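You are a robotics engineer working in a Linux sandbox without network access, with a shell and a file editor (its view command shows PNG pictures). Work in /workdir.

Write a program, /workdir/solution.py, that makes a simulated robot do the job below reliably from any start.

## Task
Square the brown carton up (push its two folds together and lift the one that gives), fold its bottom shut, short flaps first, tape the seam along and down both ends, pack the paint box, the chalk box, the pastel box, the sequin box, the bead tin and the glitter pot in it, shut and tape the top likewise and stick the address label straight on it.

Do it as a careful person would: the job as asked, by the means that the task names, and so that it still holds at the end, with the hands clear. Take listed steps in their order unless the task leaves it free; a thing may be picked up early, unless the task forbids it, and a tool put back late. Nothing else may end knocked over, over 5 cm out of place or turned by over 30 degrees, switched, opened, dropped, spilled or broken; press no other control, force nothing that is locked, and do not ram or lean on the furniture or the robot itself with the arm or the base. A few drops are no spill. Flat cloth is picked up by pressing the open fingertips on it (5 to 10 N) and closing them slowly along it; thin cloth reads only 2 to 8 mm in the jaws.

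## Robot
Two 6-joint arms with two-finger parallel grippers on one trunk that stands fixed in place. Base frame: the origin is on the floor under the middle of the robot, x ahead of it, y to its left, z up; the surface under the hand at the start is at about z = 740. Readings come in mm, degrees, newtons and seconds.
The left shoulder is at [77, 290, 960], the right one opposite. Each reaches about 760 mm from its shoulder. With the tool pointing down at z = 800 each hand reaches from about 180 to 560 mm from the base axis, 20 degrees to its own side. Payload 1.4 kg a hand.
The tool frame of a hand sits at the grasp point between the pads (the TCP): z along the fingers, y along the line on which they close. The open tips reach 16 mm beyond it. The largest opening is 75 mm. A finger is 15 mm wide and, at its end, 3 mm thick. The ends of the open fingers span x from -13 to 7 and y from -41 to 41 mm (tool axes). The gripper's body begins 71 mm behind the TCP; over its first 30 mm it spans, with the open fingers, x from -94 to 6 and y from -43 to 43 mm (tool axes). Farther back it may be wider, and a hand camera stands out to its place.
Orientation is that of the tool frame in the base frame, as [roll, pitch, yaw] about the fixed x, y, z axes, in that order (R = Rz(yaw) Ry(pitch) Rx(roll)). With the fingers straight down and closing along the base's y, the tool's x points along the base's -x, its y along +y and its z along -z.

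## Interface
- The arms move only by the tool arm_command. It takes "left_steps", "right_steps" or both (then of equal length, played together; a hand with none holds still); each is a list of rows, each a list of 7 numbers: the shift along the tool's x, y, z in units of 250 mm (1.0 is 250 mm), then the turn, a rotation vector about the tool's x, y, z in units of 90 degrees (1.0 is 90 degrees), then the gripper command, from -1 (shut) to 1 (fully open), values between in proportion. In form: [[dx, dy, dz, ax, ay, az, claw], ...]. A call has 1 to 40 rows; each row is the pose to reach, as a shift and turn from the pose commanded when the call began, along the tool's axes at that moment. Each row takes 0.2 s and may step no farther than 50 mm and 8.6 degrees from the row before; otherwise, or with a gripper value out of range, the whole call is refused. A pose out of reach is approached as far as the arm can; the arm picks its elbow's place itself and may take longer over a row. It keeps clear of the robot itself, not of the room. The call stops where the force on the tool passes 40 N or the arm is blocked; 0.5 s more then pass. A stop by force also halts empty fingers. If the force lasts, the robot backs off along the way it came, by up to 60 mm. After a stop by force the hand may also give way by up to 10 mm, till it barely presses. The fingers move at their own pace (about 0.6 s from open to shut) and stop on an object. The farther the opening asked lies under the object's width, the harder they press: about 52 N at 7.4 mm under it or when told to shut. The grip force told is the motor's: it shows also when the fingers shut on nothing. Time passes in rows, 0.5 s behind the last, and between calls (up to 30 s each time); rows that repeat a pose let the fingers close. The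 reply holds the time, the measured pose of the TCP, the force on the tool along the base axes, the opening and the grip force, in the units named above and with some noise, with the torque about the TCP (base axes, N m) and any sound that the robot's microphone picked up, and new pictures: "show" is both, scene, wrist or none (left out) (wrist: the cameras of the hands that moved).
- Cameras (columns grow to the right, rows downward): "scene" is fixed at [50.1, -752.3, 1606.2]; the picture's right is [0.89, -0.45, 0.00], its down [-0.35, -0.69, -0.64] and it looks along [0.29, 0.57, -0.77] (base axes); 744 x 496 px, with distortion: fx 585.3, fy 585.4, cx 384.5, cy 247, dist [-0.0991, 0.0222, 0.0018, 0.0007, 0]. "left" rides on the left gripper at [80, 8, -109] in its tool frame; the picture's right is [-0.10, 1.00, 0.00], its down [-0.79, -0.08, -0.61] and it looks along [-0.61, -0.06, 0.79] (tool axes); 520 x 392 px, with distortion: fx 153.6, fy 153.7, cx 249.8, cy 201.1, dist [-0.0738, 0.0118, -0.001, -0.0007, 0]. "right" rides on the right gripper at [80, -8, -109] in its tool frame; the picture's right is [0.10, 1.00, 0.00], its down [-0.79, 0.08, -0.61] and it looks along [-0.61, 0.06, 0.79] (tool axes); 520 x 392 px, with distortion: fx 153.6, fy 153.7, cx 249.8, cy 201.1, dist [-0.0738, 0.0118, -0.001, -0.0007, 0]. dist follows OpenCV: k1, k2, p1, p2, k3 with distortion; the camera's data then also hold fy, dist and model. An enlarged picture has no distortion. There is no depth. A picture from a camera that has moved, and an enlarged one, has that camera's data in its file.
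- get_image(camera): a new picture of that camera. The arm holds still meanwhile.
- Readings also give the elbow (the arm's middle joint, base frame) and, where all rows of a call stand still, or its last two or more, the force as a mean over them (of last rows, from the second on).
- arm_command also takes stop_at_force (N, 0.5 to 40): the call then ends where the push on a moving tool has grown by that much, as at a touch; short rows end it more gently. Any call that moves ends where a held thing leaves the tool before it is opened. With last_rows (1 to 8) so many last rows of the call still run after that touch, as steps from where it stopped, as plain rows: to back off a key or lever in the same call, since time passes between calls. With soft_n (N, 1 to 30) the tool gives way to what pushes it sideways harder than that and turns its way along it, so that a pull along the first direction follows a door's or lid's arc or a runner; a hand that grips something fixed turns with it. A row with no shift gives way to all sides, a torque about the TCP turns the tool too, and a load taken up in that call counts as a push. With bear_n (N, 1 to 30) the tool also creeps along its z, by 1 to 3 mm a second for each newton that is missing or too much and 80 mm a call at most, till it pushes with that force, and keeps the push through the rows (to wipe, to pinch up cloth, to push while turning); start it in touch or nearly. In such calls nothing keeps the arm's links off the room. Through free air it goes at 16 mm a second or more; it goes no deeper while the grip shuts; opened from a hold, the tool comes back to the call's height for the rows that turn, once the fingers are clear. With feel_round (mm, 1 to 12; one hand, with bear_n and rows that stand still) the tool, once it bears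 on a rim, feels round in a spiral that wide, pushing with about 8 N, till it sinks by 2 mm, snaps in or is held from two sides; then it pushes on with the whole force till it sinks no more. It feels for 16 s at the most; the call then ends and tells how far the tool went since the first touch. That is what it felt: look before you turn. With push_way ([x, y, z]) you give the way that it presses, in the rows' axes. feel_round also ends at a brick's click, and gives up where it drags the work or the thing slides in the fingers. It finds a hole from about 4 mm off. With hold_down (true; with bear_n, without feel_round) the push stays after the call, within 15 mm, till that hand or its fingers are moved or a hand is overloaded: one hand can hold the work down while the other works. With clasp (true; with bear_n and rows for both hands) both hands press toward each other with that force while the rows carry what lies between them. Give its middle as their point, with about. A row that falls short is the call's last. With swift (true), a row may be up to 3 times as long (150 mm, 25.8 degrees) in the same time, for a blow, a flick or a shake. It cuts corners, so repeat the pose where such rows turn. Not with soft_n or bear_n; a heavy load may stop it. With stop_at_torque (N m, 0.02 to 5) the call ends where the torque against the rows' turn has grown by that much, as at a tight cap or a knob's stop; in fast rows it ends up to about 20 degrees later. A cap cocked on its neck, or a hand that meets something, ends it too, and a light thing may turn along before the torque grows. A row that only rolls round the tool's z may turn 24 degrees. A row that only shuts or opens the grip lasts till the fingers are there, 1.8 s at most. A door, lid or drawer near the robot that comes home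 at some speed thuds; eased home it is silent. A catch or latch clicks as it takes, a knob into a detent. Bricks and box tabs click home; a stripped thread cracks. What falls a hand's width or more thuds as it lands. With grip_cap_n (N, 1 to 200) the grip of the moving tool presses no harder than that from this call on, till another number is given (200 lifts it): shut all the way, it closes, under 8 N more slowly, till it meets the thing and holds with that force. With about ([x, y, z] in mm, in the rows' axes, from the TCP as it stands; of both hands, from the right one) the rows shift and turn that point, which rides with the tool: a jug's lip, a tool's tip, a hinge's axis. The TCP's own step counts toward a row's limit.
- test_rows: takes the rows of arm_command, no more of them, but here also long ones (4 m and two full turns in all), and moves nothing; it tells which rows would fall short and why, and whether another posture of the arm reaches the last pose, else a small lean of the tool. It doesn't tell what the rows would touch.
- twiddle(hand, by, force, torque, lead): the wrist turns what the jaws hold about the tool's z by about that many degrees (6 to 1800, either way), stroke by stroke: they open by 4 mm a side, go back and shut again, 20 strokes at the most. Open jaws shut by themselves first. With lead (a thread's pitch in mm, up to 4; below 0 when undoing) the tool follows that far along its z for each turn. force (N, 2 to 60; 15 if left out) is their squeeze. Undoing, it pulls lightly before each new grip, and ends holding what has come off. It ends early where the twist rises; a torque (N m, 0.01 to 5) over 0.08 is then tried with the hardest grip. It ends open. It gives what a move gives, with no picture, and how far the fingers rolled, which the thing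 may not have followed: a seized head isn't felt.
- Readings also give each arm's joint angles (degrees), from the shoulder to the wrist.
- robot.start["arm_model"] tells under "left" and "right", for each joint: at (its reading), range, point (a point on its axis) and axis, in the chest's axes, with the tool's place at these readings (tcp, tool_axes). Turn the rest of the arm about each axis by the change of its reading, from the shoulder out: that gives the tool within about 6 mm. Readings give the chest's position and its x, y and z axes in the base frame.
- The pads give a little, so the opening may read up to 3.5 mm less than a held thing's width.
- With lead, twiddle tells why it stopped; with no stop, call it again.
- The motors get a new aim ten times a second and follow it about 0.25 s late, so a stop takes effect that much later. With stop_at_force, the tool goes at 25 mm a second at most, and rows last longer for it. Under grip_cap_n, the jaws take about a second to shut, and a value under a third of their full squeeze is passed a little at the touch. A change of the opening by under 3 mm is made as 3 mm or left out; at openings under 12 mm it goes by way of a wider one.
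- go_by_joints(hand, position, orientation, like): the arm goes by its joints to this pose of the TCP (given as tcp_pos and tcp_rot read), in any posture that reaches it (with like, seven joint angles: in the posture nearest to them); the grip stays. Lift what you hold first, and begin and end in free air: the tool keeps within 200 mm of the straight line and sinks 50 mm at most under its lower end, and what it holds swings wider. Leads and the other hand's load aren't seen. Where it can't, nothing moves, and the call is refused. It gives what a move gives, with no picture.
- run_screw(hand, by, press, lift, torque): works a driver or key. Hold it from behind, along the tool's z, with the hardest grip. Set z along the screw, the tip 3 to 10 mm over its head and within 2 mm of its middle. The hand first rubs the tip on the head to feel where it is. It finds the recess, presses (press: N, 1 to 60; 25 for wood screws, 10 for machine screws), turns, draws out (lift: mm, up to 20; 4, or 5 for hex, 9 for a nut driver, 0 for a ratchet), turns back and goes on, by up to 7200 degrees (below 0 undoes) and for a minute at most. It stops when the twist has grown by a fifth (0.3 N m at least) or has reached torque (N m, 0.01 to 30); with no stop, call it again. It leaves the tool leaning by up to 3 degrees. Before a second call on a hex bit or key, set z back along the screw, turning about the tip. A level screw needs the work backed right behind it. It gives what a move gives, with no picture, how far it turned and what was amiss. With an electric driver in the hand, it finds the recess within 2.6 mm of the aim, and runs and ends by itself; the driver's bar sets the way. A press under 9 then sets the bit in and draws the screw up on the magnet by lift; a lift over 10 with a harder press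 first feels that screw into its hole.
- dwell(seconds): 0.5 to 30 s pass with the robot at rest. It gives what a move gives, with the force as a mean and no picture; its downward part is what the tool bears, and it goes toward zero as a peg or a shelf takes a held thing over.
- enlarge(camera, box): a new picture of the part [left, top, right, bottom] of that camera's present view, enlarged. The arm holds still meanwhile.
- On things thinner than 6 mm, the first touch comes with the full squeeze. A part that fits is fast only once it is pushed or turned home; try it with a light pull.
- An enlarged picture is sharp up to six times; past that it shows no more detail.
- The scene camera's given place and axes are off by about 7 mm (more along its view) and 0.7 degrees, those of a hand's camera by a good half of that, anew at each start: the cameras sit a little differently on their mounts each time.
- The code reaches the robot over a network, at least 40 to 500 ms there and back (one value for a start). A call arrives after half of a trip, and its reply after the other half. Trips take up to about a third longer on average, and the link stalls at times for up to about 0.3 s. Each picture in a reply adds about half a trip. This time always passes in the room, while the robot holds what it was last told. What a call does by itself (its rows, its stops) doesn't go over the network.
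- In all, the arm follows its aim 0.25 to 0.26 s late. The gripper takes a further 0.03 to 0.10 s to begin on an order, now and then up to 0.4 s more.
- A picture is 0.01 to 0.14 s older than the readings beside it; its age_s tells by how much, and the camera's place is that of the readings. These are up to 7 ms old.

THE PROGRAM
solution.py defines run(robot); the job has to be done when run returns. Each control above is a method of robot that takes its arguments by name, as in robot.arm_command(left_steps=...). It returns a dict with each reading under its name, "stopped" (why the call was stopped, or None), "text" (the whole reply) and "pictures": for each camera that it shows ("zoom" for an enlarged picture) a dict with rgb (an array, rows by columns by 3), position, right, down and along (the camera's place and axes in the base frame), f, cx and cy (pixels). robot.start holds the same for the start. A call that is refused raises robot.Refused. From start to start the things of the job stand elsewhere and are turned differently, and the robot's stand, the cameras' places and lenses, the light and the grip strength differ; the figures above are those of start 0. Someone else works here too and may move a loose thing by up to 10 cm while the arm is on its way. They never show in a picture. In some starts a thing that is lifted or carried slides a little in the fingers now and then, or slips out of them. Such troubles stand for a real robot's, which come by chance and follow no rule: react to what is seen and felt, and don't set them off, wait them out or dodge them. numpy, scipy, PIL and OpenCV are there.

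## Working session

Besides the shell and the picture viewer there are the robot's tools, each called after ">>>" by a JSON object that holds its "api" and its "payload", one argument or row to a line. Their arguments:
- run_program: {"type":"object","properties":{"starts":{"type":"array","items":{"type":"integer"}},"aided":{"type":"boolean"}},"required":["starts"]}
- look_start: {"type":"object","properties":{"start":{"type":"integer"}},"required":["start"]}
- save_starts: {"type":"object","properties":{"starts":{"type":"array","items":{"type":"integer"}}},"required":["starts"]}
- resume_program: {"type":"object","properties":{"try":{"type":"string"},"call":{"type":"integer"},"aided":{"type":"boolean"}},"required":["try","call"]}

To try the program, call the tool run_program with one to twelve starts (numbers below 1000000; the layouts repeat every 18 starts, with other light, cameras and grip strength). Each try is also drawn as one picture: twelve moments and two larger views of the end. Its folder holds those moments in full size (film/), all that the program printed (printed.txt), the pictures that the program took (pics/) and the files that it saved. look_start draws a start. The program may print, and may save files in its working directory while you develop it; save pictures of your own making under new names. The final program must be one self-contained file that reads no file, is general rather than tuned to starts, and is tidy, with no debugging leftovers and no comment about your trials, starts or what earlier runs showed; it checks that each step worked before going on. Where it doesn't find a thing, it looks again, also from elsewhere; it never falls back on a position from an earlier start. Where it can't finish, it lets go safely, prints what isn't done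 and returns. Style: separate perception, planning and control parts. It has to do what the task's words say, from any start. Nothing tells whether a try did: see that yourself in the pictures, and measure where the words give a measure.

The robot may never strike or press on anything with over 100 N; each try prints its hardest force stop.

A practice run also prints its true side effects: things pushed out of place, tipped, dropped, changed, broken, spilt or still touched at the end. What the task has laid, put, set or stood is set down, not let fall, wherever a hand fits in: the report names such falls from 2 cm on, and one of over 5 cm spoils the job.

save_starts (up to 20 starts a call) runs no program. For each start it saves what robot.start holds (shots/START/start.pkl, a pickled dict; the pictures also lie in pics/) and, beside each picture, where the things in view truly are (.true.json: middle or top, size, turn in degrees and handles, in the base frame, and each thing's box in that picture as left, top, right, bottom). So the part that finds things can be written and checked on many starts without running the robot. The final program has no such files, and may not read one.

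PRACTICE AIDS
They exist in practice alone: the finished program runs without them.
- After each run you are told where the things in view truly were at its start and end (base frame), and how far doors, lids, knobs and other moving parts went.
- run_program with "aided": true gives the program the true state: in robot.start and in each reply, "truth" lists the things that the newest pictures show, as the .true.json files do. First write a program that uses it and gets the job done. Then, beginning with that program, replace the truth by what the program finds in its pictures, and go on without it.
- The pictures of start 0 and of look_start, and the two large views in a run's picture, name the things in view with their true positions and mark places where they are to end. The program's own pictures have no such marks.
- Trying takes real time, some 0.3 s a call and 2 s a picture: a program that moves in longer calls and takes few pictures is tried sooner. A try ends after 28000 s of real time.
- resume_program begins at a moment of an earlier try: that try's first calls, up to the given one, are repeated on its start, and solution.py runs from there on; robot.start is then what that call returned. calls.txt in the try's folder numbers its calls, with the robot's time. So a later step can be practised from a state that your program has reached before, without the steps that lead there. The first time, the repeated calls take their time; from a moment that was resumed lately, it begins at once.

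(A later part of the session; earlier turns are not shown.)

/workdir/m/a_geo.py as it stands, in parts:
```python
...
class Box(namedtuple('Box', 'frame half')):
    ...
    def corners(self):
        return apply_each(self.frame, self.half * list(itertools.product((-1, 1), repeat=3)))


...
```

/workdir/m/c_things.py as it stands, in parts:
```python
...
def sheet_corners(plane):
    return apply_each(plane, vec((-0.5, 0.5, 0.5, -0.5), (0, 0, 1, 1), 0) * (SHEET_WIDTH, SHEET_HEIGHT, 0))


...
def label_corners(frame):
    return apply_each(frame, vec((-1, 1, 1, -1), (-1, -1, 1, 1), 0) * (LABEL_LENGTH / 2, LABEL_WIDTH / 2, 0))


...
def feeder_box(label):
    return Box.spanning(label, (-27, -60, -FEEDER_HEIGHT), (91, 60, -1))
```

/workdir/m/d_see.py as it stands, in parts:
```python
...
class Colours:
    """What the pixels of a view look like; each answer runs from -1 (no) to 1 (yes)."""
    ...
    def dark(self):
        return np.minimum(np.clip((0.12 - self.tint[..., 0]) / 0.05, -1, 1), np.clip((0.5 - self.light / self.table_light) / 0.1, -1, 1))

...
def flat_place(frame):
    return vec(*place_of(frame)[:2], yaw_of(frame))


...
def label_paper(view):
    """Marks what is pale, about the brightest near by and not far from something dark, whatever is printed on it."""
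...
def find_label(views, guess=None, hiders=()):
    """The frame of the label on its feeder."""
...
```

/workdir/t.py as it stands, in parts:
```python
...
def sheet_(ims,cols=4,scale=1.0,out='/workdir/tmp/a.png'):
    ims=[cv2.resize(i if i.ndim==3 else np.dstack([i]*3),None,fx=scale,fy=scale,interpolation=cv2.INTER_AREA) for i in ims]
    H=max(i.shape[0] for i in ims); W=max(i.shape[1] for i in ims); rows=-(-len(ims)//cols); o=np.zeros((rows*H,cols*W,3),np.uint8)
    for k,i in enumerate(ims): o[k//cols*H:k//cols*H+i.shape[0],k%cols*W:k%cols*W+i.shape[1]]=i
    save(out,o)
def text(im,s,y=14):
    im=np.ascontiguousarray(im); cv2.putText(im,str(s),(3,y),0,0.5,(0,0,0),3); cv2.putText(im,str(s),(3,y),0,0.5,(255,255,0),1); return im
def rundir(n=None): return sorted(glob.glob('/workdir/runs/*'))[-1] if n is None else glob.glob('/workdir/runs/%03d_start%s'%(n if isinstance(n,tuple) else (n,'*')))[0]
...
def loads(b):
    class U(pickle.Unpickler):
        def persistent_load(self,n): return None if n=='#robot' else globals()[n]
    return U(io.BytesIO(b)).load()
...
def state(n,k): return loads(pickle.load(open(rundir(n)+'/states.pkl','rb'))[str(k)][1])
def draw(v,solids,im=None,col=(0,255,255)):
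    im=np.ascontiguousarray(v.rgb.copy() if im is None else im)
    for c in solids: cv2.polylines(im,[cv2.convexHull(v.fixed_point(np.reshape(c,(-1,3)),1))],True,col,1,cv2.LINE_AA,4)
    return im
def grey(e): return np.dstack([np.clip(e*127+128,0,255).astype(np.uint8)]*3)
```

```bash
cd /workdir; sed -n 248,300p m/h_job.py; cat m/e_plan.py; cat m/f_control.py
```

```text
    # ------------------------------------------------------------------------------------------------ folding
    def fold(self, sides, last):
        """Folds two opposite flaps to this angle, one with each hand so that the pushes cancel, and holds them till the creases set."""
        sides = dict(zip(HANDS, sides))
        angles = np.linspace(np.clip(self.carton.flaps[list(sides.values())].min() - 10, 0, 60), last, int(last / 11))
        plans = {hand: plan_fold(self.planner, hand, self.carton, k, angles) for hand, k in sides.items()}
        for hand, (poses, _) in plans.items():
            self.go(hand, poses[0], 0)
        self.move({hand: poses[1] for hand, (poses, _) in plans.items()}, step=12)
        reached = self.follow({hand: zip(poses[2:], forces[2:]) for hand, (poses, forces) in plans.items()}, 12, step=8, hold=1)
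        if reached == len(angles):
            self.rig.wait(CREASE_SETS)
        self.move({hand: poses[:reached + 2][::-1] for hand, (poses, _) in plans.items()}, step=14)
        flaps = self.carton.flaps.copy()
        flaps[list(sides.values())] = 0.6 * angles[max(reached - 1, 0)]
        self.set_carton(self.carton._replace(flaps=flaps))

    def fold_short_flaps(self):
        for _ in range(3):
            self.turn_to(self.open_place())
            self.fold((0, 2), 149)
            self.see_carton()
            if self.carton.flaps[[0, 2]].min() > 70:
                return
        raise Trouble('the short flaps do not stay down')

    def fold_long_flaps(self):
        self.obstacles['packed'] = []
        place = level_pose(*self.station, TABLE, taping_yaw(self.carton, self.station))
        for _ in range(4):
            self.see_carton(low='left')
            bent = self.carton.flaps[[1, 3]]
            if bent.max() < 25:
                self.turn_to(place)
            else:
                self.slide_to(place, 32)
            if bent.min() > 43:
                return
            self.fold((3, 1), 90)
        raise Trouble('the long flaps do not stay bent')

    # ------------------------------------------------------------------------------------------------ the tape gun
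    def reach_gun(self):
        """Looks for the gun, and pulls it nearer if its handle lies out of reach."""
        for _ in range(3):
            self.see_gun()
            if max(plan_gun_grasp(self.planner, self.gun, grip)[1] for grip in (TAPING_GRIP, TURNING_GRIP)) > -6:
                return
            self.gun_home = self.gun if self.gun_home is None else self.gun_home
            self.drag({'right': plan_gun_pull(self.planner, self.gun)})
        raise Trouble('the tape gun lies out of reach')

# ====================================================================================================== planning
class Path(namedtuple('Path', 'poses wrenches')):
    """Tool poses, each with the force and torque (N m, about the TCP) that the tool is to exert there."""

    @classmethod
    def through(cls, poses, force=(0, 0, 0), at=FINGERTIP):
        poses = np.reshape(poses, (-1, 4, 4))
        force = np.broadcast_to(np.asarray(force, float), (len(poses), 3))
        return cls(poses, np.hstack([force, np.cross(rotate(poses, at), force) / 1000]))

    def then(self, other):
        return Path(np.concatenate([self.poses, other.poses]), np.concatenate([self.wrenches, other.wrenches]))

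    def part(self, first, last=None):
        return Path(self.poses[first:last], self.wrenches[first:last])

    def divided(self, counts):
        """The same path with each leg cut into so many steps."""
        legs = [(k, np.arange(1, n + 1) / n) for k, n in enumerate(counts)]
        poses = [between(*self.poses[k:k + 2], share) for k, share in legs]
        wrenches = [self.wrenches[k] + np.outer(share, self.wrenches[k + 1] - self.wrenches[k]) for k, share in legs]
        return self.part(0, 1).then(Path(np.concatenate(poses), np.concatenate(wrenches)))


Load = namedtuple('Load', 'balls centre weight width')  # what a hand holds, in its tool frame
NO_LOAD = Load(np.zeros((0, 4)), np.zeros(3), 0.0, 0.0)


class Gauge:
    """Measures how far an arm stays from the things, from the robot and from the other arm, less an allowance."""

    def __init__(self, hand, carried, boxes, other, touching):
        self.hand, self.carried, self.boxes, self.other = hand, carried, boxes, other
        self.first = TIP_BALLS if touching else 0

    def __call__(self, q):
        centres, radii = arm_balls(self.hand, q, self.carried)
        near = centres[..., self.first:, :]
        padded = radii[self.first:] + np.minimum(0.04 * norm(near - centres[..., :1, :]), 12)
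        low, high = near.reshape(-1, 3).min(0), near.reshape(-1, 3).max(0)
        free = near[..., 2] - TABLE
        for box in self.boxes:
            corners = box.corners().reshape(-1, 3)
            if np.all(corners.min(0) < high + 80) and np.all(corners.max(0) > low - 80):
                free = np.minimum(free, box.distance(near))
        for box in TRUNK_BOXES:
            free[..., :-UPPER_ARM_BALLS] = np.minimum(free[..., :-UPPER_ARM_BALLS], box.distance(near[..., :-UPPER_ARM_BALLS, :]) - 12)
        free = (free - padded).min(-1)
        n, m = len(self.carried), FOREARM_BALLS + UPPER_ARM_BALLS - 2
        own = self.apart((centres[..., :n, :], radii[:n]), (centres[..., -m:, :], radii[-m:]))
        free = np.minimum(free, own - 8)
        return free if self.other is None else np.minimum(free, self.from_other(q))

    def from_other(self, q):
        return self.apart(arm_balls(self.hand, q, self.carried), self.other) - 20

    @staticmethod
    def apart(some, others):
        (a, ra), (b, rb) = some, others
        squares = (a * a).sum(-1)[..., :, None] + (b * b).sum(-1)[..., None, :] - 2 * a @ np.swapaxes(b, -1, -2)
        return (np.sqrt(np.maximum(squares, 0)) - ra[:, None] - rb).min((-1, -2))


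class Planner:
    """Finds tool poses, and ways between them, that the arms reach without touching anything."""
    ROOM = 4.0  # degrees to be left to the joints' ends

    def __init__(self, arms):
        self.arms, self.obstacles, self.edges = arms, {}, None

    def boxes(self, without):
        return [box for name, some in self.obstacles.items() if name not in without for box in some]

    def gauge(self, hand, opening=None, touching=False, without=(), boxes=(), other=True):
        """`other`: the other arm as it stands (True), not at all (None), or at all of given tool poses."""
        arm, second = self.arms[hand], self.arms[OTHER[hand]]
        if other is not None:
            poses = second.goal[None] if other is True else other
            centres, radii = arm_balls(second.hand, inverse(second.hand, poses)[0], second.balls())
            other = centres.reshape(-1, 3), np.tile(radii, len(poses))
        return Gauge(hand, arm.balls(opening, loaded=not touching), list(boxes) + self.boxes(without), other, touching)

    def reach(self, hand, poses):
        """The margin that these poses leave to the joints' ends and to the robot's body."""
        q, room = inverse(hand, poses)
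        return min(room.min() - self.ROOM, self.gauge(hand, 0, touching=True, without=self.obstacles, other=None)(q).min())

    def choose(self, gauge, build, centre, spread, cost=None, rounds=5):
        """The parameters near `centre` whose poses, build(parameters)[:, waypoint], are easiest; and the margin left."""
        centre, spread = np.asarray(centre, float), np.asarray(spread, float)

        def margins(tried):
            poses = build(tried)
            q, room = inverse(gauge.hand, poses)
            return room.min(-1) - self.ROOM, gauge(q).min(-1), poses

        def merit(tried):
            room, free, poses = margins(tried)
            ease = sum(4 * np.minimum(m, 0) + 6 * np.tanh(np.maximum(m, 0) / 8) for m in (room, free))
            return ease - (((tried - centre) / spread) ** 2).sum(-1) - (cost(poses) if cost else 0)

        best, _ = search(merit, centre, spread, rounds)
        return best, min(float(m[0]) for m in margins(best[None])[:2])

    def solve(self, gauge, build, centre, spread, what, cost=None, least=-3.0):
        """The easiest parameters and their poses; raises Trouble if even they leave too little room."""
        for widen in (1, 2):
            best, margin = self.choose(gauge, build, centre, widen * np.asarray(spread, float), cost, 3 + widen * len(centre) // 2)
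            if margin >= least:
                return best, build(best[None])[0]
        raise NoRoom(f'the {gauge.hand} arm has no room to {what}')

    def viewpoint(self, hand, points, sight, spread=(20, 10, 40, 50), gauge=None):
        """A tool pose from which the camera sees these points; `sight` is heading, downward pitch, distance and roll."""
        gauge = gauge or self.gauge(hand)
        middle = (points.min(0) + points.max(0)) / 2

        def build(p):
            axes = tool_axes(p[:, [0, 1, 3]])
            return pose(middle - p[:, 2:3] * axes[..., 2], axes @ rot(EY, p[:, 4]))[:, None] @ pose(-eye_of(hand))

        def hidden(poses):
            T = poses[:, 0]
            rays = apply_each(inv(T), points) - eye_of(hand)
            outside = (np.abs(heading(rays[..., [2, 0]]) + 38) > 49) | (np.abs(heading(rays[..., [2, 1]])) > 50)
            blocked = covered(rays, gauge.carried[:-CAMERA_BALLS, :3] - eye_of(hand), gauge.carried[:-CAMERA_BALLS, 3])
            sight_lines = points + np.linspace(0.1, 0.7, 7)[:, None, None, None] * (apply(T, eye_of(hand))[:, None] - points)
            blocked |= (TRUNK_BOXES[0].distance(sight_lines.reshape(-1, 3)).reshape(sight_lines.shape[:3]) < 5).any(0)
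            if gauge.other is not None:
                blocked |= covered(rays, apply_each(inv(T), gauge.other[0]) - eye_of(hand), gauge.other[1])
            return 30 * (outside | blocked).mean(-1)

        best, margin = self.choose(gauge, build, (*sight, 8), (*spread, 10), hidden)
        if margin < -2:
            raise Trouble('no place to look from')
        return build(best[None])[0, 0]

    def route(self, hand, goal, gauge=None):
        """Tool poses that lead from where the hand is to `goal`, straight in the joints or by way of two postures; or None."""
        gauge = gauge or self.gauge(hand)
        ends = np.stack([self.arms[hand].goal, goal])
        q_ends, rooms = inverse(hand, ends)
        free_ends, random = gauge(q_ends), np.random.default_rng(1)
        share = np.linspace(0, 1, 11)[1:, None]
        for attempt in range(10):
            if attempt == 0:
                vias = between_postures(q_ends, vec(1, 2)[None] / 3)
            else:
                back = backed(ends, random.uniform(0, 30 * attempt, (50, 2)))
                moved = shifted(back, random.normal(0, 12 * attempt, (50, 2, 3)) + EZ * random.uniform(0, 60 + 30 * attempt, (50, 2, 1)))
                vias = inverse(hand, moved)[0]
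                vias += (vias[:, ::-1] - vias) * random.uniform(0, 0.6, (50, 2, 6)) * (random.random((50, 2, 1)) < 0.5)
                vias = np.clip(vias, JOINT_RANGE[:, 0] + 8, JOINT_RANGE[:, 1] - 8)
            stops = np.concatenate([np.broadcast_to(q_ends[0], vias[:, :1].shape), vias, np.broadcast_to(q_ends[1], vias[:, :1].shape)], 1)
            q = (stops[:, :-1, None] + share * np.diff(stops, axis=1)[:, :, None]).reshape(len(stops), -1, 6)
            distances, angles = gap(forward(hand, q)[..., None, :, :], ends)
            wanted = 32 - 2 * attempt
            needed = np.minimum(wanted, (free_ends - 1.5 + wanted / 130 * (distances + angles)).min(-1))
            good = np.all((gauge(q) >= needed) & (joint_room(q) >= min(self.ROOM, *rooms) - 1), -1)
            if good.any():
                lengths = np.abs(np.diff(stops, axis=1) * (2, 2, 2, 1, 1, 0.5)).max(-1).sum(-1)
                return forward(hand, paced(hand, stops[np.argmin(np.where(good, lengths, np.inf))]))
        return None

    def way_out(self, hand):
        """The freest of some short straight ways from where the hand is."""
        tool = self.arms[hand].tool
        level = vec(cos(np.arange(0, 360, 60)), sin(np.arange(0, 360, 60)), 0)
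        directions = unit(np.vstack([EZ, -tool[:3, 2], EZ - tool[:3, 2], level + EZ, level + 0.2 * EZ]))
        ways = shifted(tool, directions[:, None] * vec(15, 35, 70)[:, None])
        q, room = inverse(hand, ways)
        free = np.minimum(self.gauge(hand)(q), 25) + 3 * np.minimum(room, 0)
        return ways[np.argmax(free.sum(-1) + 10 * directions[:, 2])]


def covered(rays, centres, radii):
    """Which of the rays from the origin meet a ball before their end."""
    along = unit(rays) @ np.swapaxes(centres, -1, -2)
    inside = (centres * centres).sum(-1)[..., None, :] - along ** 2 < radii ** 2
    return np.any(inside & (along > 0) & (along < norm(rays)[..., None]), -1)


def between_postures(q, share):
    return q[0] + share[..., None] * (q[1] - q[0])


def paced(hand, stops, step=32.0, turn=6.5):
    """Postures along the straight lines between these, a row apart."""
    q = np.concatenate([between_postures(stops[k:k + 2], np.linspace(0, 1, 30)) for k in range(len(stops) - 1)])
    poses = forward(hand, q)
    distances, angles = gap(poses[:-1], poses[1:])
    rows = np.r_[0, np.cumsum(np.maximum(distances / step, angles / turn) + 1e-6)]
    marks = np.linspace(0, rows[-1], int(rows[-1]) + 2)[1:]
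    return np.stack([np.interp(marks, rows, joint) for joint in q.T], -1)


# ======================================================================================================= control
OUT_OF_REACH = 'out of reach'


class Arm:
    """What is known of one arm. `tool` and `goal` are true poses; `read` and `sent` are in the motors' terms."""

    def __init__(self, hand):
        self.hand, self.load, self.wrench, self.adrift = hand, NO_LOAD, np.zeros(6), True
        self.q = self.read = self.tool = self.goal = self.sent = self.opening = self.asked_opening = self.force = self.way_back = None

    def balls(self, opening=None, loaded=True):
        own = hand_balls(self.opening if opening is None else opening)
        return np.vstack([own[:-CAMERA_BALLS], self.load.balls[:None if loaded else 0], own[-CAMERA_BALLS:]])

    def halt(self):
        """After a stop the robot commands the pose that it has measured."""
        self.goal, self.sent, self.wrench, self.adrift = self.tool, self.read, np.zeros(6), True

    @property
    def tip(self):
        return apply(self.tool, FINGERTIP)

    @property
    def idle(self):
        return self.load.weight == 0 and not self.wrench.any() and self.opening < self.asked_opening + 1.2


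def far_short(text, poses):
    """Whether a call that told of a row out of reach has ended well short of the last of its poses."""
    misses = re.findall(r'row (\d+):[^)]*short by ([\d.]+) mm and ([\d.]+) degrees', text)
    return not misses or any(np.any(vec(*gap(poses[int(row) - 1], poses[-1])) + np.array(miss, float) > (8, 3)) for row, *miss in misses)


class Rig:
    """Moves the arms along paths of true poses and forces, and takes pictures with their cameras."""
    MOST_ROWS, LONGEST_STEP, WIDEST_TURN = 40, 48.0, 8.3

    def __init__(self, robot):
        self.robot, self.calibration, self.heard = robot, Calibration(), ''
        self.arms = {hand: Arm(hand) for hand in HANDS}
        self.take_in(robot.start)
        self.lenses = {hand: Lens(robot.start['pictures'][hand], self.arms[hand].read) for hand in HANDS}
        for arm in self.arms.values():
            arm.goal, arm.sent, arm.asked_opening = arm.tool, arm.read, arm.opening

    def take_in(self, reply):
        for hand, arm in self.arms.items():
            if f'{hand}_tcp_pos' in reply:
                arm.read = pose(reply[f'{hand}_tcp_pos'], Rotation.from_euler('xyz', reply[f'{hand}_tcp_rot'], degrees=True).as_matrix())
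                arm.q = inverse(hand, arm.read)[0]
                arm.tool = self.calibration.tool(hand, arm.q)
                arm.opening = float(reply[f'{hand}_opening'])
                arm.force = np.array(reply.get(f'{hand}_mean force', reply[f'{hand}_wrist_force']), float)
        self.heard += ''.join(line for line in reply.get('text', '').splitlines() if line.startswith('heard'))
        return reply.get('stopped')

    def recalibrate(self, calibration):
        self.calibration = calibration
        for hand, arm in self.arms.items():
            arm.tool = arm.goal = calibration.tool(hand, arm.q)

    def commands(self, hand, path):
        """The poses to ask for: beyond the path by as much as the soft joints give under its forces and the load."""
        load = self.arms[hand].load
        wrenches = path.wrenches + Path.through(path.poses, EZ * load.weight, load.centre).wrenches
        q, _ = self.calibration.readings(hand, path.poses)
        q = q + joint_give(hand, q, wrenches)
        return forward(hand, np.clip(q, JOINT_RANGE[:, 0] + (1, 1, 18, 1, 2, 1), JOINT_RANGE[:, 1] - (1, 1, 1, 1, 2, 1)))

    def move(self, paths, step=33.0, turn=6.8, hold=0, opening=None, **options):
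        """Plays paths of equal length, one a hand, and tells why that was stopped, or None."""
        def counts(paths, step, turn):
            gaps = [gap(path.poses[:-1], path.poses[1:]) for path in paths]
            return np.ceil(np.max([np.maximum(distances / step, angles / turn) for distances, angles in gaps], 0) + 1e-6).astype(int)

        def asked(hand):
            return Path.through(np.concatenate([self.arms[hand].sent[None], self.commands(hand, rows[hand].part(1))]))

        rows = {}
        for hand, path in paths.items():
            arm = self.arms[hand]
            rows[hand] = Path(arm.goal[None], arm.wrench[None]).then(path if isinstance(path, Path) else Path.through(path))
            if opening is not None:
                arm.asked_opening = opening
        cuts = counts([*rows.values(), *map(asked, rows)], 1.1 * step, 1.1 * turn)
        rows = {hand: path.divided(cuts) for hand, path in rows.items()}
        commands = {hand: asked(hand) for hand in rows}
        cuts = counts(commands.values(), self.LONGEST_STEP, self.WIDEST_TURN)
        order = np.r_[1:cuts.sum() + 1, [cuts.sum()] * hold].astype(int)
        rows, commands = ({hand: path.divided(cuts) for hand, path in some.items()} for some in (rows, commands))
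        for first in range(0, len(order), self.MOST_ROWS):
            some = order[first:first + self.MOST_ROWS]
            stopped = self.send({hand: path.poses[some] for hand, path in commands.items()}, options)
            for hand, path in rows.items():
                arm = self.arms[hand]
                arm.goal, arm.sent, arm.wrench = path.poses[some[-1]], commands[hand].poses[some[-1]], path.wrenches[some[-1]]
            if stopped:
                for hand in rows if stopped == OUT_OF_REACH else HANDS:
                    self.arms[hand].halt()
                return stopped
        return None

    def send(self, commands, options):
        steps = {}
        for hand, poses in commands.items():
            local = inv(self.arms[hand].sent) @ poses
            claw = np.full(len(poses), np.clip(2 * self.arms[hand].asked_opening / FULL_OPENING - 1, -1, 1))
            steps[f'{hand}_steps'] = np.column_stack([place_of(local) / 250, rotvec(local[:, :3, :3]) / 90, claw]).tolist()
        reply = self.robot.arm_command(**steps, **options)
        short = [hand for hand in commands if f'{hand} hand out of reach' in reply['text']]
        for hand in short:
            self.arms[hand].adrift = True
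        return self.take_in(reply) or (OUT_OF_REACH if any(far_short(reply['text'], commands[hand]) for hand in short) else None)

    def anchor(self, hand):
        """In free air: makes the robot's commanded pose the one that is meant, where a stop may have parted them."""
        arm = self.arms[hand]
        distance, angle = gap(arm.read, arm.sent)
        if arm.adrift or distance > 9 or angle > 3.5:
            sent = self.commands(hand, Path.through(arm.goal))[0]
            angles = Rotation.from_matrix(sent[:3, :3]).as_euler('xyz', degrees=True)
            try:
                arm.adrift = bool(self.take_in(self.robot.go_by_joints(hand=hand, position=place_of(sent).tolist(), orientation=angles.tolist())))
            except self.robot.Refused:
                return
            arm.sent = arm.read if arm.adrift else sent
            self.wait(0.6)

    def wait(self, seconds):
        self.take_in(self.robot.dwell(seconds=seconds))

    def grip(self, hand, opening, **options):
        """Sets the fingers and tells the opening that they come to."""
        arm = self.arms[hand]
        self.move({hand: Path(arm.goal[None], arm.wrench[None])}, hold=3, opening=opening, **options)
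        return arm.opening

    def look(self, hand, points):
        """A picture from the hand's camera, enlarged to these points."""
        lens, arm = self.lenses[hand], self.arms[hand]
        box = lens.box_around(apply_each(inv(arm.tool), points))
        picture = self.robot.enlarge(camera=hand, box=box)['pictures']['zoom']
        second = self.arms[OTHER[hand]]
        own = arm.balls(loaded=False)[:-CAMERA_BALLS]
        screens = [(apply_each(arm.tool, own[:, :3]), own[:, 3]),
                   arm_balls(second.hand, inverse(second.hand, second.tool)[0], second.balls(loaded=False))]
        return View(picture, hand, lens, self.calibration, screens)


class Tracker:
    """Keeps a point of a tool on its way against unknown forces, with a force that it sums up from the point's errors.

    Where the point presses on a surface, an error that way tells where the surface is, and the way is shifted instead.
    """

    def __init__(self, arm, point=FINGERTIP, gain=0.5, limit=7.0):
        self.arm, self.point, self.gain, self.limit = arm, point, gain, limit
        self.trim, self.shift, self.pressing, self.force = np.zeros((4, 3))

    def path(self, poses, force, pressing=(0, 0, 0)):
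        """`pressing` is the direction in which the point presses on a surface, if it does. The trim turns with the force."""
        self.trim = self.trim + np.cross(np.cross(unit(self.force), unit(force)), self.trim)
        self.pressing, self.force = unit(pressing), force
        self.trim = self.across(self.trim)
        return Path.through(shifted(poses, self.shift), force + self.trim, self.point)

    def across(self, v):
        return v - self.pressing * (self.pressing @ v)

    def learn(self):
        """Takes the present error into account and tells how large it is."""
        error = apply(self.arm.goal, self.point) - apply(self.arm.tool, self.point)
        push = self.gain * point_stiffness(self.arm.hand, self.arm.q, self.point) @ self.across(error)
        self.trim = capped(self.across(self.trim + push), self.limit)
        self.shift = capped(self.shift - 0.8 * (error - self.across(error)), 18)
        return norm(error)
```

```bash
cd /workdir; grep -n "label" m/d_see.py m/c_things.py; cat tmp/lab.py; grep -v "fit" runs/092_start80/dev.txt | sed 's/ F \[.*o / o/' | tail -70 | cut -c1-220
```

```text
m/d_see.py:513:def label_paper(view):
m/d_see.py:523:def find_label(views, guess=None, hiders=()):
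m/d_see.py:524:    """The frame of the label on its feeder."""
m/d_see.py:529:        return [label_corners(frame(p)), feeder_box(frame(p)).corners()]
m/d_see.py:535:    terms = [(label_paper, lambda p: both(p)[:1]),
m/d_see.py:536:             (lambda view: 0.6 * np.maximum(Colours(view).dark(), np.minimum(label_paper(view), 0)), both)]
m/d_see.py:541:def find_label_over_carton(views, carton, guess, droop):
m/d_see.py:542:    """The frame of the label, flat or drooping by about this angle, as it stands out against the carton."""
m/d_see.py:553:    found = locate(views, [(paper, lambda p: label_thirds(frame(p), p[..., 3:]))], start, spread)
m/c_things.py:91:# ------------------------------------------------------------------------------- the goods, the gun and the label
m/c_things.py:133:# The label's frame is at its middle, x along its length and away from the end that stands out over the feeder.
m/c_things.py:137:def label_corners(frame):
m/c_things.py:141:def label_thirds(frame, droops):
m/c_things.py:142:    """The corners of the thirds of a label that is held by one end; each third droops from the one before by one of these angles."""
m/c_things.py:151:def feeder_box(label):
m/c_things.py:152:    return Box.spanning(label, (-27, -60, -FEEDER_HEIGHT), (91, 60, -1))
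from t import *
import re,sys
src=open('m/d_see.py').read(); fn=src[src.index('def label_paper'):src.index('def find_label(')]
cases=[]
for d in sorted(glob.glob('runs/08[67]_*')+glob.glob('runs/091_*')):
    txt=open(d+'/dev.txt').read(); S=pickle.load(open(d+'/states.pkl','rb'))
    if '2' not in S: continue
    j=loads(S['2'][1])[0]; ns=[int(n) for n in re.findall(r'SEE (\d+) label',txt)]
    if not ns: continue
    for n,g in [(ns[0]-2,None)]+[(n,j.label) for n in ns]+([(n,j.label) for n in (791,793,797)] if d.endswith('67') else []):
        f=d+f'/v{n:03d}.pkl'
        if os.path.exists(f): cases.append((d[5:],n,loads(open(f,'rb').read())['view'],g,j))
thr=sys.argv[1]
import t; exec(fn.replace('- 1.05) / 0.1','- %s) / 0.1'%thr),vars(t))
out=[]
for d,n,v,g,j in cases:
    f=find_label([v],g,[sheet_corners(j.sheet)]); e=flat_place(f.value)-flat_place(j.label)
    out.append((f[1],norm(e[:2]),abs(e[2]),g is None))
    if f[1]<0.6 or norm(e[:2])>(8 if g is not None else 25) or abs(e[2])>4: print(thr,d,n,g is None,'%.2f %.2f'%f[1:],e)
o=np.array(out); print(thr,len(o),[np.percentile(o[o[:,3]==k,:3],(10,50,90),axis=0).T.round(2).tolist() for k in (0,1)])
  mv 823 r [380. -44. 942.] err [3. 0. 2.] 0d o0.0
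  mv 824 l [ 335.   37. 1062.] err [-0.  2. -1.] 0d o0.0
   label None {'name': 'address label', 'centre': [787.0, -347.0, 815.0], 'size': [76.0, 114.0, 0.0], 'yaw': -59.0, 'tilt': 0, 'foot_top_z': [815.0, 816.0]}
  mv 826 l [ 333.   31. 1075.] err [0. 1. 2.] 1d o0.0
   label (array([-30.5,  20. ,   7.4]), array([364.8, -29.3,  71. ]), (-0.8225161538397459, 0.8360825880389857)) {'name': 'address label', 'centre': [787.0, -347.0, 815.0], 'size': [76.0, 114.0, 0.0], 'yaw': -59.0, 'tilt
  mv 828 l [ 333.   21. 1098.] err [-3.  1. -0.] 1d o0.0
   label (array([ -7.7, -23.4,  -0.9]), array([413.8, -28.3,  62.7]), (-0.5102625598821657, 0.8862958334936885)) {'name': 'address label', 'centre': [787.0, -347.0, 815.0], 'size': [76.0, 114.0, 0.0], 'yaw': -59.0, 'tilt
  mv 830 l [ 304.   28. 1091.] err [ 1. -1. -1.] 1d o0.0
   label (array([-33.5,  -7.1, -12. ]), array([387.8, -44.1,  51.5]), (-0.6884923195333832, 0.766614323920844)) {'name': 'address label', 'centre': [787.0, -347.0, 815.0], 'size': [76.0, 114.0, 0.0], 'yaw': -59.0, 'tilt'
  TROUBLE 831 Trouble('the label is not over the carton') 4 ['attempt:2167', 'stick_label:2671', 'lay_label:2692', 'see_label_over_carton:2091']
  mv 832 l [ 351.   30. 1141.] err [-3.  2.  1.] 1d o0.0
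  mv 833 r [ 379.  -45. 1010.] err [-0. -2. -1.] 0d o0.0
  mv 834 l [ 351.   30. 1141.] err [-3.  2.  1.] 1d o0.0
  mv 835 r [ 733. -370.  888.] err [-1. -1.  6.] 0d o0.0
  mv 836 r [ 734. -369.  828.] err [-0.  0.  4.] 0d o0.0
  mv 837 r [ 734. -369.  816.] err [-1. -0.  6.] 0d o0.0
  mv 838 r [ 736. -370.  822.] err [ 1. -1. 12.] 2d o19.8
  mv 839 r [ 732. -368.  876.] err [-2.  1. -6.] 1d o20.1
  mv 840 r [ 732. -368.  876.] err [-3.  1. -6.] 1d o0.0
  mv 841 r [ 697. -282.  896.] err [ 0.  0. -3.] 0d o0.0
  SEE 842 label [ 765.1 -328.   -78.2] err [-21.9  19.   70.8]
  mv 843 l [ 339.   53. 1071.] err [0. 0. 0.] 0d o0.0
  mv 845 r [ 329. -133. 1075.] err [ 3.  1. -1.] 0d o0.0
  SEE 846 carton [425.9 -37.9 -26.2] [91. 94. 88. 95.] sk 0 | T90 mid [427. -41. 792.] yaw -26.8 bt:90 ft:90 lt:91 lw:89 rt:90
  mv 847 r [ 673. -367.  901.] err [-0. -1.  2.] 0d o0.0
  SEE 848 label [ 779.1 -370.1  -58.7] err [ -7.9 -23.1 -89.7]
  TROUBLE 848 Trouble('the right arm has no room to take the label') 4 ['attempt:2167', 'stick_label:2671', 'take_label:2680', 'plan_label_pinch:1651']
  mv 849 l [ 315.   96. 1118.] err [ 0. -1. -3.] 0d o0.0
  mv 850 r [ 673. -365.  975.] err [0. 1. 4.] 0d o0.0
  mv 851 l [ 315.   96. 1118.] err [ 0. -1. -2.] 0d o0.0
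  mv 852 r [ 673. -365.  975.] err [0. 1. 4.] 0d o0.0
  mv 853 r [ 681. -412.  919.] err [-2.  1.  5.] 0d o0.0
  SEE 854 label [ 778.2 -345.8   39.1] err [-8.8  1.2  8.1]
  mv 855 l [ 331.   67. 1086.] err [-1.  2.  1.] 0d o0.0
  mv 857 r [ 333. -148. 1071.] err [ 2. -4. -1.] 0d o0.0
  SEE 858 carton [425.2 -39.4 -26.3] [91. 94. 87. 95.] sk -0 | T90 mid [427. -41. 792.] yaw -26.8 bt:90 ft:90 lt:91 lw:89 rt:90
  mv 859 r [ 695. -276.  878.] err [-1.  1.  2.] 0d o0.0
  SEE 860 label [ 786.2 -342.2   31.5] err [-0.8  4.8  0.5]
  mv 861 r [ 710. -387.  823.] err [-3. -0.  1.] 0d o30.0
  mv 862 r [ 737. -385.  822.] err [-17. -23.  10.] 3d o30.0
  mv 863 r [ 750. -358.  812.] err [-4.  4. -0.] 2d o0.0
  mv 864 r [ 753. -360.  876.] err [-2.  2. -6.] 0d o0.0
  mv 865 r [379. -46. 943.] err [ 2. -1.  3.] 1d o0.0
  mv 866 l [ 339.   26. 1060.] err [-0.  1.  1.] 0d o0.0
   label None {'name': 'address label', 'centre': [802.0, -346.0, 815.0], 'size': [76.0, 114.0, 0.0], 'yaw': -53.0, 'tilt': 0, 'foot_top_z': [815.0, 816.0]}
  mv 868 l [ 334.   18. 1066.] err [-0.  1.  0.] 1d o0.0
   label (array([-23.5,  99.4,   6.3]), array([295.6,   9.7,  70. ]), (-0.1023722916651359, 0.8747660474791826)) {'name': 'address label', 'centre': [802.0, -346.0, 815.0], 'size': [76.0, 114.0, 0.0], 'yaw': -53.0, 'tilt
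  mv 870 l [ 332.   12. 1101.] err [-1. -1.  1.] 1d o0.0
   label (array([-15. , -26.2,   0.6]), array([412. , -38.3,  64.3]), (-0.3703595254402666, 0.8462553414191989)) {'name': 'address label', 'centre': [802.0, -346.0, 815.0], 'size': [76.0, 114.0, 0.0], 'yaw': -53.0, 'tilt
  mv 872 l [ 316.   33. 1093.] err [ 1.  0. -0.] 0d o0.0
   label (array([-24.3, -13.2,  -0. ]), array([396.2, -40.8,  63.7]), (-0.6709279021891867, 0.8132907650235566)) {'name': 'address label', 'centre': [802.0, -346.0, 815.0], 'size': [76.0, 114.0, 0.0], 'yaw': -53.0, 'tilt
  TROUBLE 873 Trouble('the label is not over the carton') 4 ['attempt:2167', 'stick_label:2671', 'lay_label:2692', 'see_label_over_carton:2091']
  mv 874 l [ 364.   34. 1146.] err [-1.  1.  3.] 0d o0.0
  mv 875 r [ 376.  -47. 1011.] err [-2. -1. -2.] 0d o0.0
  mv 876 l [ 364.   34. 1146.] err [-1.  1.  3.] 0d o0.0
  mv 877 r [ 752. -363.  883.] err [-3. -1.  1.] 1d o0.0
  mv 878 r [ 754. -363.  827.] err [-0. -1.  3.] 1d o0.0
  mv 879 r [ 754. -363.  815.] err [-0. -1.  5.] 1d o0.0
  mv 880 r [ 756. -363.  824.] err [ 1. -2. 14.] 2d o20.1
  mv 881 r [ 755. -362.  877.] err [ 0. -1. -5.] 0d o20.1
  mv 882 r [ 754. -363.  876.] err [-0. -1. -6.] 0d o0.0
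  mv 883 r [ 697. -279.  859.] err [ 1. -1. -5.] 0d o0.0
  SEE 884 label [ 800.4 -337.7   38.1] err [-1.6  8.3  1.1]
  mv 885 l [ 339.   62. 1071.] err [ 0.  1. -1.] 0d o0.0
  mv 887 r [ 334. -141. 1077.] err [ 3. -2.  1.] 0d o0.0
  SEE 888 carton [425.5 -38.  -26.2] [91. 94. 87. 95.] sk 0 | T90 mid [427. -41. 792.] yaw -26.8 bt:90 ft:90 lt:91 lw:89 rt:90
  mv 889 r [ 703. -274.  905.] err [-2.  1.  1.] 0d o0.0
  SEE 890 label [ 774.4 -338.8  -53.6] err [-27.6   7.2  89.4]
  TROUBLE 890 Trouble('the right arm has no room to take the label') 4 ['attempt:2167', 'stick_label:2671', 'take_label:2680', 'plan_label_pinch:1651']
== end call 890 t 2021 real 2902 views 197
```

```bash
cd /workdir; sed -n 505,554p m/d_see.py; sed -n 128,154p m/c_things.py; grep -v "fit" runs/092_start80/dev.txt | sed 's/ F \[.*o / o/' | awk '/SEE 71[0-9] label|mv 71[0-9]/{f=1} f' | head -48 | cut -c1-200; grep "SEE .* label" runs/092_start80/dev.txt | head -5; ls runs/092_start80/v7[123]*
```

```text
        rim = rim[np.all((rim > 2) & (rim < vec(*red.shape[::-1]) - 3), -1)]
        if len(rim) > 40:
            fit = least_squares(misses, np.zeros(4), loss='soft_l1', f_scale=0.3, args=(rim,))
            if np.percentile(np.abs(fit.fun), 70) < 0.6 and np.all(np.abs(fit.x) < (30, 20, 25, 8)):
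                return guess + (*fit.x[:3], 0)
    return None


def label_paper(view):
    """Marks what is pale, about the brightest near by and not far from something dark, whatever is printed on it."""
    colours, near = Colours(view), int(view.matrix[0, 0] / 12) + 3
    light = closed(colours.light, view, 16)
    brightest, darkest = cv2.dilate(light, np.ones((near, near))), cv2.erode(light, np.ones((4 * near, 4 * near)))
    margins = [(light / brightest - 0.78) / 0.06, (light / colours.table_light - 1.05) / 0.1, (light / (darkest + 1) - 2) / 0.3,
               closed((0.3 - norm(colours.tint)) / 0.05, view, 16)]
    return np.clip(np.minimum.reduce(margins), -1, 1)


def find_label(views, guess=None, hiders=()):
    """The frame of the label on its feeder."""
    def frame(p):
        return lying(p, FEEDER_HEIGHT)

    def both(p):
        return [label_corners(frame(p)), feeder_box(frame(p)).corners()]

    if guess is None:
        starts = sweep_over(range(500, 860, 20), range(-650, -180, 20), range(-40, 41, 20))
    else:
        starts = flat_place(guess) * (1, 1, 0) + sweep_over(range(-120, 121, 15), range(-120, 121, 15), range(-45, 46, 15))
    terms = [(label_paper, lambda p: both(p)[:1]),
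             (lambda view: 0.6 * np.maximum(Colours(view).dark(), np.minimum(label_paper(view), 0)), both)]
    found = locate(views, terms, starts, (10, 10, 8), hiders)
    return found._replace(value=frame(found.value))


def find_label_over_carton(views, carton, guess, droop):
    """The frame of the label, flat or drooping by about this angle, as it stands out against the carton."""
    def paper(view):
        colours = Colours(view)
        pale = np.clip((0.2 - norm(colours.tint)) / 0.05, -1, 1)
        marks = closed(np.minimum(pale, np.clip((colours.light / np.percentile(colours.light, 90) - 0.6) / 0.1, -1, 1)), view, 14)
        return marks * view.paint(np.zeros_like(marks), [np.concatenate(corners_of(carton.wall_boxes()))], 1)

    def frame(p):
        return guess @ level_pose(p[..., 0], p[..., 1], 0, p[..., 2])

    start, spread = vec(0, 0, 0, *[droop] * 3), vec(8, 8, 5, *[0.01 + droop / 2] * 3)
    found = locate(views, [(paper, lambda p: label_thirds(frame(p), p[..., 3:]))], start, spread)
    return found._replace(value=frame(found.value))
def gun_boxes(frame):
    return [Box.spanning(frame, *span) for span in (HANDLE, ((-160, 22, -29), (-53, 95, 27)), ((-143, 5, -29), (-70, 112, 27)),
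                                                    ((-60, -12, -29), (12, 40, 27)))]


# The label's frame is at its middle, x along its length and away from the end that stands out over the feeder.
LABEL_LENGTH, LABEL_WIDTH, FEEDER_HEIGHT = 114.0, 76.0, 75.0


def label_corners(frame):
    return apply_each(frame, vec((-1, 1, 1, -1), (-1, -1, 1, 1), 0) * (LABEL_LENGTH / 2, LABEL_WIDTH / 2, 0))


def label_thirds(frame, droops):
    """The corners of the thirds of a label that is held by one end; each third droops from the one before by one of these angles."""
    third, hinge, corners = LABEL_LENGTH / 3, frame @ pose(-LABEL_LENGTH / 2 * EX), []
    for droop in np.moveaxis(droops, -1, 0):
        hinge = turned(hinge, EY, droop)
        corners.append(apply_each(hinge, vec((0, 1, 1, 0), (-1, -1, 1, 1), 0) * (third, LABEL_WIDTH / 2, 0)))
        hinge = hinge @ pose(third * EX)
    return corners


def feeder_box(label):
    return Box.spanning(label, (-27, -60, -FEEDER_HEIGHT), (91, 60, -1))


  mv 710 r [ 458. -375.  754.] err [-1. -2.  5.] 1d o21.9
  mv 711 r [ 460. -375.  753.] err [ 0. -2.  4.] 0d o51.9
  mv 712 r [ 458. -375.  818.] err [-2. -2. -4.] 1d o51.9
  mv 713 r [ 458. -375.  818.] err [-2. -2. -3.] 1d o0.0
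  mv 714 r [ 450. -356.  958.] err [ 1. -0. -1.] 1d o0.0
  SEE 715 gun [ 642.6 -331.1   22.7] err [-1.4  4.8  0.7]
== 18 stick the label on  call 715 t 1590 real 2292
  mv 716 r [ 656. -319.  904.] err [-3. -1.  2.] 0d o0.0
  SEE 717 label [ 685.3 -315.6  -45.4] err [-37.7  40.4 -39.4]
  mv 718 l [ 305.   69. 1064.] err [ 0. -0. -2.] 0d o0.0
  mv 720 r [ 312. -120. 1077.] err [ 1. -2. -1.] 0d o0.0
  SEE 721 carton [424.3 -36.7  37. ] [90. 94. 90. 95.] sk 0 | T90 mid [426.5 -38.  792. ] yaw 37.2 bt:90 ft:90 lb:90 lt:91 lw:89 rt:91
  mv 722 l [322. 102. 881.] err [1. 1. 1.] 0d o0.0
  mv 723 r [ 529. -174.  881.] err [ 2. -0.  1.] 0d o0.0
  mv 724 l [335.  82. 822.] err [-1.  1.  2.] 0d o0.0
  mv 724 r [ 512. -153.  817.] err [-0.  1. -3.] 0d o0.0
  mv 725 l [354.  65. 823.] err [3. 4. 3.] 1d o0.0
  mv 725 r [ 499. -137.  819.] err [ 1. -3. -2.] 1d o0.0
  mv 726 l [452.  99. 824.] err [-4.  0.  3.] 1d o0.0
  mv 726 r [ 399. -140.  818.] err [ 5. -3. -2.] 1d o0.0
  mv 727 l [475.  96. 824.] err [-1.  1.  4.] 1d o0.0
  mv 727 r [ 375. -127.  819.] err [ 2. -2. -2.] 1d o0.0
  mv 728 l [495. 139. 877.] err [-2. -1. -3.] 0d o0.0
  mv 728 r [ 352. -171.  879.] err [-0. -0. -1.] 0d o0.0
  mv 729 l [ 338.   83. 1076.] err [ 0.  2. -1.] 0d o0.0
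  mv 731 r [ 339. -118. 1069.] err [ 3.  2. -2.] 0d o0.0
  SEE 732 carton [422.9 -14.2 -22.3] [90. 94. 90. 95.] sk 0 | T90 mid [424.5 -16.  792. ] yaw -23.0 bb:90 bt:90 ft:90 lt:91 lw:89 rb:90 rt:90
  mv 733 r [ 622. -306.  892.] err [-2.  2. -1.] 1d o0.0
  SEE 734 label [ 718.5 -355.9   -6.5] err [-4.5  0.1 -0.5]
  mv 735 r [ 639. -346.  838.] err [1. 1. 3.] 1d o30.0
  mv 736 r [ 678. -351.  810.] err [-0.  0.  4.] 1d o30.0
  mv 737 r [ 686. -351.  827.] err [ 7.  0. 21.] 3d o0.0
  mv 738 r [ 677. -350.  871.] err [-2.  1. -5.] 1d o0.0
  mv 739 r [379. -25. 939.] err [ 4. -1. -1.] 1d o0.0
  mv 740 l [ 335.   46. 1060.] err [-1.  2.  1.] 1d o0.0
   label None {'name': 'address label', 'centre': [762.0, -351.0, 815.0], 'size': [76.0, 114.0, 0.0], 'yaw': -67.0, 'tilt': 0, 'foot_top_z': [815.0, 816.0]}
  mv 742 l [ 331.   58. 1076.] err [ 1. -0.  0.] 0d o0.0
   label (array([-15.3,  53.5,   7. ]), array([337.6,  15.6,  74.4]), (-0.5429020902164631, 0.954819756312086)) {'name': 'address label', 'centre': [762.0, -351.0, 815.0], 'size': [76.0, 114.0, 0.0], 
  mv 744 l [ 329.   36. 1092.] err [-1.  2.  0.] 0d o0.0
   label (array([-19.6, -22.3,  -3.1]), array([405.9, -17.5,  64.3]), (-0.38920278076691145, 0.8089421022372576)) {'name': 'address label', 'centre': [762.0, -351.0, 815.0], 'size': [76.0, 114.0, 0.0]
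  mv 746 l [ 320.   48. 1081.] err [1. 0. 0.] 0d o0.0
   label (array([-33.4,  -7.1, -18.3]), array([386.6, -24.3,  49.1]), (-0.6310996082777928, 0.7589014380737618)) {'name': 'address label', 'centre': [762.0, -351.0, 815.0], 'size': [76.0, 114.0, 0.0],
  TROUBLE 747 Trouble('the label is not over the carton') 4 ['attempt:2167', 'stick_label:2671', 'lay_label:2692', 'see_label_over_carton:2091']
  mv 748 l [ 295.   60. 1147.] err [ 2. -3.  2.] 1d o0.0
  mv 749 r [ 377.  -25. 1004.] err [-1. -1. -5.] 0d o0.0
  mv 750 l [ 295.   60. 1147.] err [ 2. -3.  2.] 1d o0.0
  mv 751 r [ 678. -346.  874.] err [-1.  6. -1.] 1d o0.0
  mv 752 r [ 679. -351.  821.] err [0. 0. 3.] 0d o0.0
  SEE 54 label [ 721.6 -353.4   -6.7] err [-1.4  2.6 -0.7]
  SEE 717 label [ 685.3 -315.6  -45.4] err [-37.7  40.4 -39.4]
  SEE 734 label [ 718.5 -355.9   -6.5] err [-4.5  0.1 -0.5]
  SEE 758 label [ 637.  -282.6   39.9] err [-125.    68.4   16.9]
  SEE 777 label [ 756.  -345.7   24.6] err [-6.   5.3  1.6]
runs/092_start80/v715.pkl
runs/092_start80/v717.pkl
runs/092_start80/v719.pkl
runs/092_start80/v721.pkl
runs/092_start80/v730.pkl
runs/092_start80/v732.pkl
runs/092_start80/v734.pkl
```

```bash
cd /workdir; cat t.py | head -80; grep -n "def locate" -A62 m/d_see.py
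```

```text
# dev helpers on top of the real modules
import glob, json, pickle, sys, os, time
for _f in sorted(glob.glob('/workdir/m/[a-z]_*.py')): exec(compile(open(_f).read(),_f,'exec'))
np.set_printoptions(precision=1,suppress=True,linewidth=170)
def save(n,rgb): cv2.imwrite(n,rgb[:,:,::-1] if rgb.ndim==3 else rgb)
def sheet_(ims,cols=4,scale=1.0,out='/workdir/tmp/a.png'):
    ims=[cv2.resize(i if i.ndim==3 else np.dstack([i]*3),None,fx=scale,fy=scale,interpolation=cv2.INTER_AREA) for i in ims]
    H=max(i.shape[0] for i in ims); W=max(i.shape[1] for i in ims); rows=-(-len(ims)//cols); o=np.zeros((rows*H,cols*W,3),np.uint8)
    for k,i in enumerate(ims): o[k//cols*H:k//cols*H+i.shape[0],k%cols*W:k%cols*W+i.shape[1]]=i
    save(out,o)
def text(im,s,y=14):
    im=np.ascontiguousarray(im); cv2.putText(im,str(s),(3,y),0,0.5,(0,0,0),3); cv2.putText(im,str(s),(3,y),0,0.5,(255,255,0),1); return im
def rundir(n=None): return sorted(glob.glob('/workdir/runs/*'))[-1] if n is None else glob.glob('/workdir/runs/%03d_start%s'%(n if isinstance(n,tuple) else (n,'*')))[0]
import io
def loads(b):
    class U(pickle.Unpickler):
        def persistent_load(self,n): return None if n=='#robot' else globals()[n]
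    return U(io.BytesIO(b)).load()
def views(n): return [dict(loads(open(f,'rb').read()),file=f) for f in sorted(glob.glob(rundir(n)+'/v*.pkl'))]
def state(n,k): return loads(pickle.load(open(rundir(n)+'/states.pkl','rb'))[str(k)][1])
def draw(v,solids,im=None,col=(0,255,255)):
    im=np.ascontiguousarray(v.rgb.copy() if im is None else im)
    for c in solids: cv2.polylines(im,[cv2.convexHull(v.fixed_point(np.reshape(c,(-1,3)),1))],True,col,1,cv2.LINE_AA,4)
    return im
def grey(e): return np.dstack([np.clip(e*127+128,0,255).astype(np.uint8)]*3)
316:def locate(views, terms, starts, spread, hiders=(), sweeps=(), pull=0.0):
317-    """The parameters that fit the views best, searched for near the likeliest of `starts`.
318-
319-    Each term is a function that marks pixels of a view, and one that gives the shape which should cover them.
320-    `sweeps` names parameters with all the values to try for them; `pull` holds parameters near those of the first start.
321-    """
322-    starts, spread = np.atleast_2d(starts).astype(float), np.asarray(spread, float)
323-    images = [[marks(view) for view in views] for marks, _ in terms]
324-    rough, fine = ([[Evidence(view, image, hiders, scale) for view, image in zip(views, some)] for some in images] for scale in (0.25, 0.75))
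325-
326-    def merit_by(evidences):
327-        merits = [covering(some, shape) for some, (_, shape) in zip(evidences, terms)]
328-        return lambda tried: sum(merit(tried) for merit in merits) - (pull * np.abs(tried - starts[0])).sum(-1)
329-
330-    merit = merit_by(rough)
331-    best, _ = max((search(merit, start, spread, 9, 96) for start in likeliest(starts, merit(starts), 30, 3)), key=lambda f: f[1])
332-    for share in (0.6, 0.3) if sweeps else ():
333-        for index, values in sweeps:
334-            tried = np.tile(best, (len(values) + 1, 1))
335-            tried[1:, index] = values
336-            best = tried[np.argmax(merit(tried))]
337-        best, _ = search(merit, best, share * spread, 7, 96)
338-    best, _ = search(merit_by(fine), best, spread / 5, 8, 64)
339-    solids = terms[0][1](best[None])
340-    agreed, shown, whole = np.transpose([(e.sums(solids)[0], e.sums(solids, e.seen)[0], e.area(solids)) for e in fine[0]])
341-    return Found(best, float(agreed.sum() / max(shown.sum(), 1)), float(np.max(shown / np.maximum(whole, 1))))
342-
343-
344-def closed(image, view, millimetres):
345-    """The image with its dark gaps filled, up to about this size at a hand's distance."""
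346-    size = int(millimetres * view.matrix[0, 0] / 300) // 2 * 2 + 3
347-    return cv2.morphologyEx(image.astype(np.float32), cv2.MORPH_CLOSE, cv2.getStructuringElement(cv2.MORPH_ELLIPSE, (size, size)))
348-
349-
350-def hulls(mask, view, millimetres):
351-    """1 within the convex hull of each patch of the mask that is no larger than this on the table, else -1."""
352-    image = np.full(mask.shape, -1, np.float32)
353-    for contour in cv2.findContours(mask.astype(np.uint8), cv2.RETR_EXTERNAL, cv2.CHAIN_APPROX_SIMPLE)[0]:
354-        if np.ptp(view.on_plane(contour[:, 0], pose(TABLE * EZ)), axis=0).max() < millimetres:
355-            fill(image, 16 * contour, 1)
356-    return image
357-
358-
359-def sweep_over(xs, ys, yaws, *rest):
360-    return np.array(list(itertools.product(xs, ys, yaws, *rest)), float)
361-
362-
363-# ---------------------------------------------------------------------------------------------- finding the things
364-AROUND = range(-100, 101, 25)  # how far from its last place a thing is looked for
365-
366-
367-def corners_of(boxes):
368-    return [box.corners() for box in boxes]
369-
370-
371-def find_edges(views):
372-    """The table reaches as far as a band of bare, grey top shows."""
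373-    low, high, step = vec(100, -600), vec(520, 700), 5
374-    seen, bare = np.sum([[view.flattened(view.in_sight() * layer, pose(TABLE * EZ), low, high, step)
375-                          for layer in (1, Colours(view).table() > 0)] for view in views], 0)
376-    xs, ys = (np.flatnonzero(cv2.morphologyEx(np.uint8((bare > 0.4 * seen + 0.1).mean(axis) > 0.1), cv2.MORPH_OPEN, np.ones((9, 1))))
377-              for axis in (0, 1))
378-    if not len(xs) or not len(ys):
```

```bash
cd /workdir; cat > tmp/l80.py <<'E'
from t import *
d=rundir((92,80)); j=state((92,80),2)[0]
ims=[]
for n in (54,717,734,758):
    v=loads(open(d+f'/v{n:03d}.pkl','rb').read())['view']
    f=find_label([v],j.label,[sheet_corners(j.sheet)])
    print(n,flat_place(f.value),f[1:], v.rgb.shape)
    im=draw(v,[label_corners(f.value),feeder_box(f.value).corners()])
    ims+=[text(im,n),grey(label_paper(v)),grey(Colours(v).dark())]
sheet_(ims,3,0.62)
E
./py - < tmp/l80.py
```

```text
54 [ 721.8 -354.4   -7.1] (0.7897786846715458, 0.9310457117417279) (392, 520, 3)
717 [ 685.3 -315.6  -45.4] (0.6141203795535706, 0.9600179420327241) (392, 520, 3)
734 [ 718.4 -356.    -6.5] (0.7338770997188334, 0.9393120615756686) (392, 520, 3)
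758 [ 636.4 -282.    41.5] (0.5178360124519852, 0.9282176544763981) (392, 520, 3)
```

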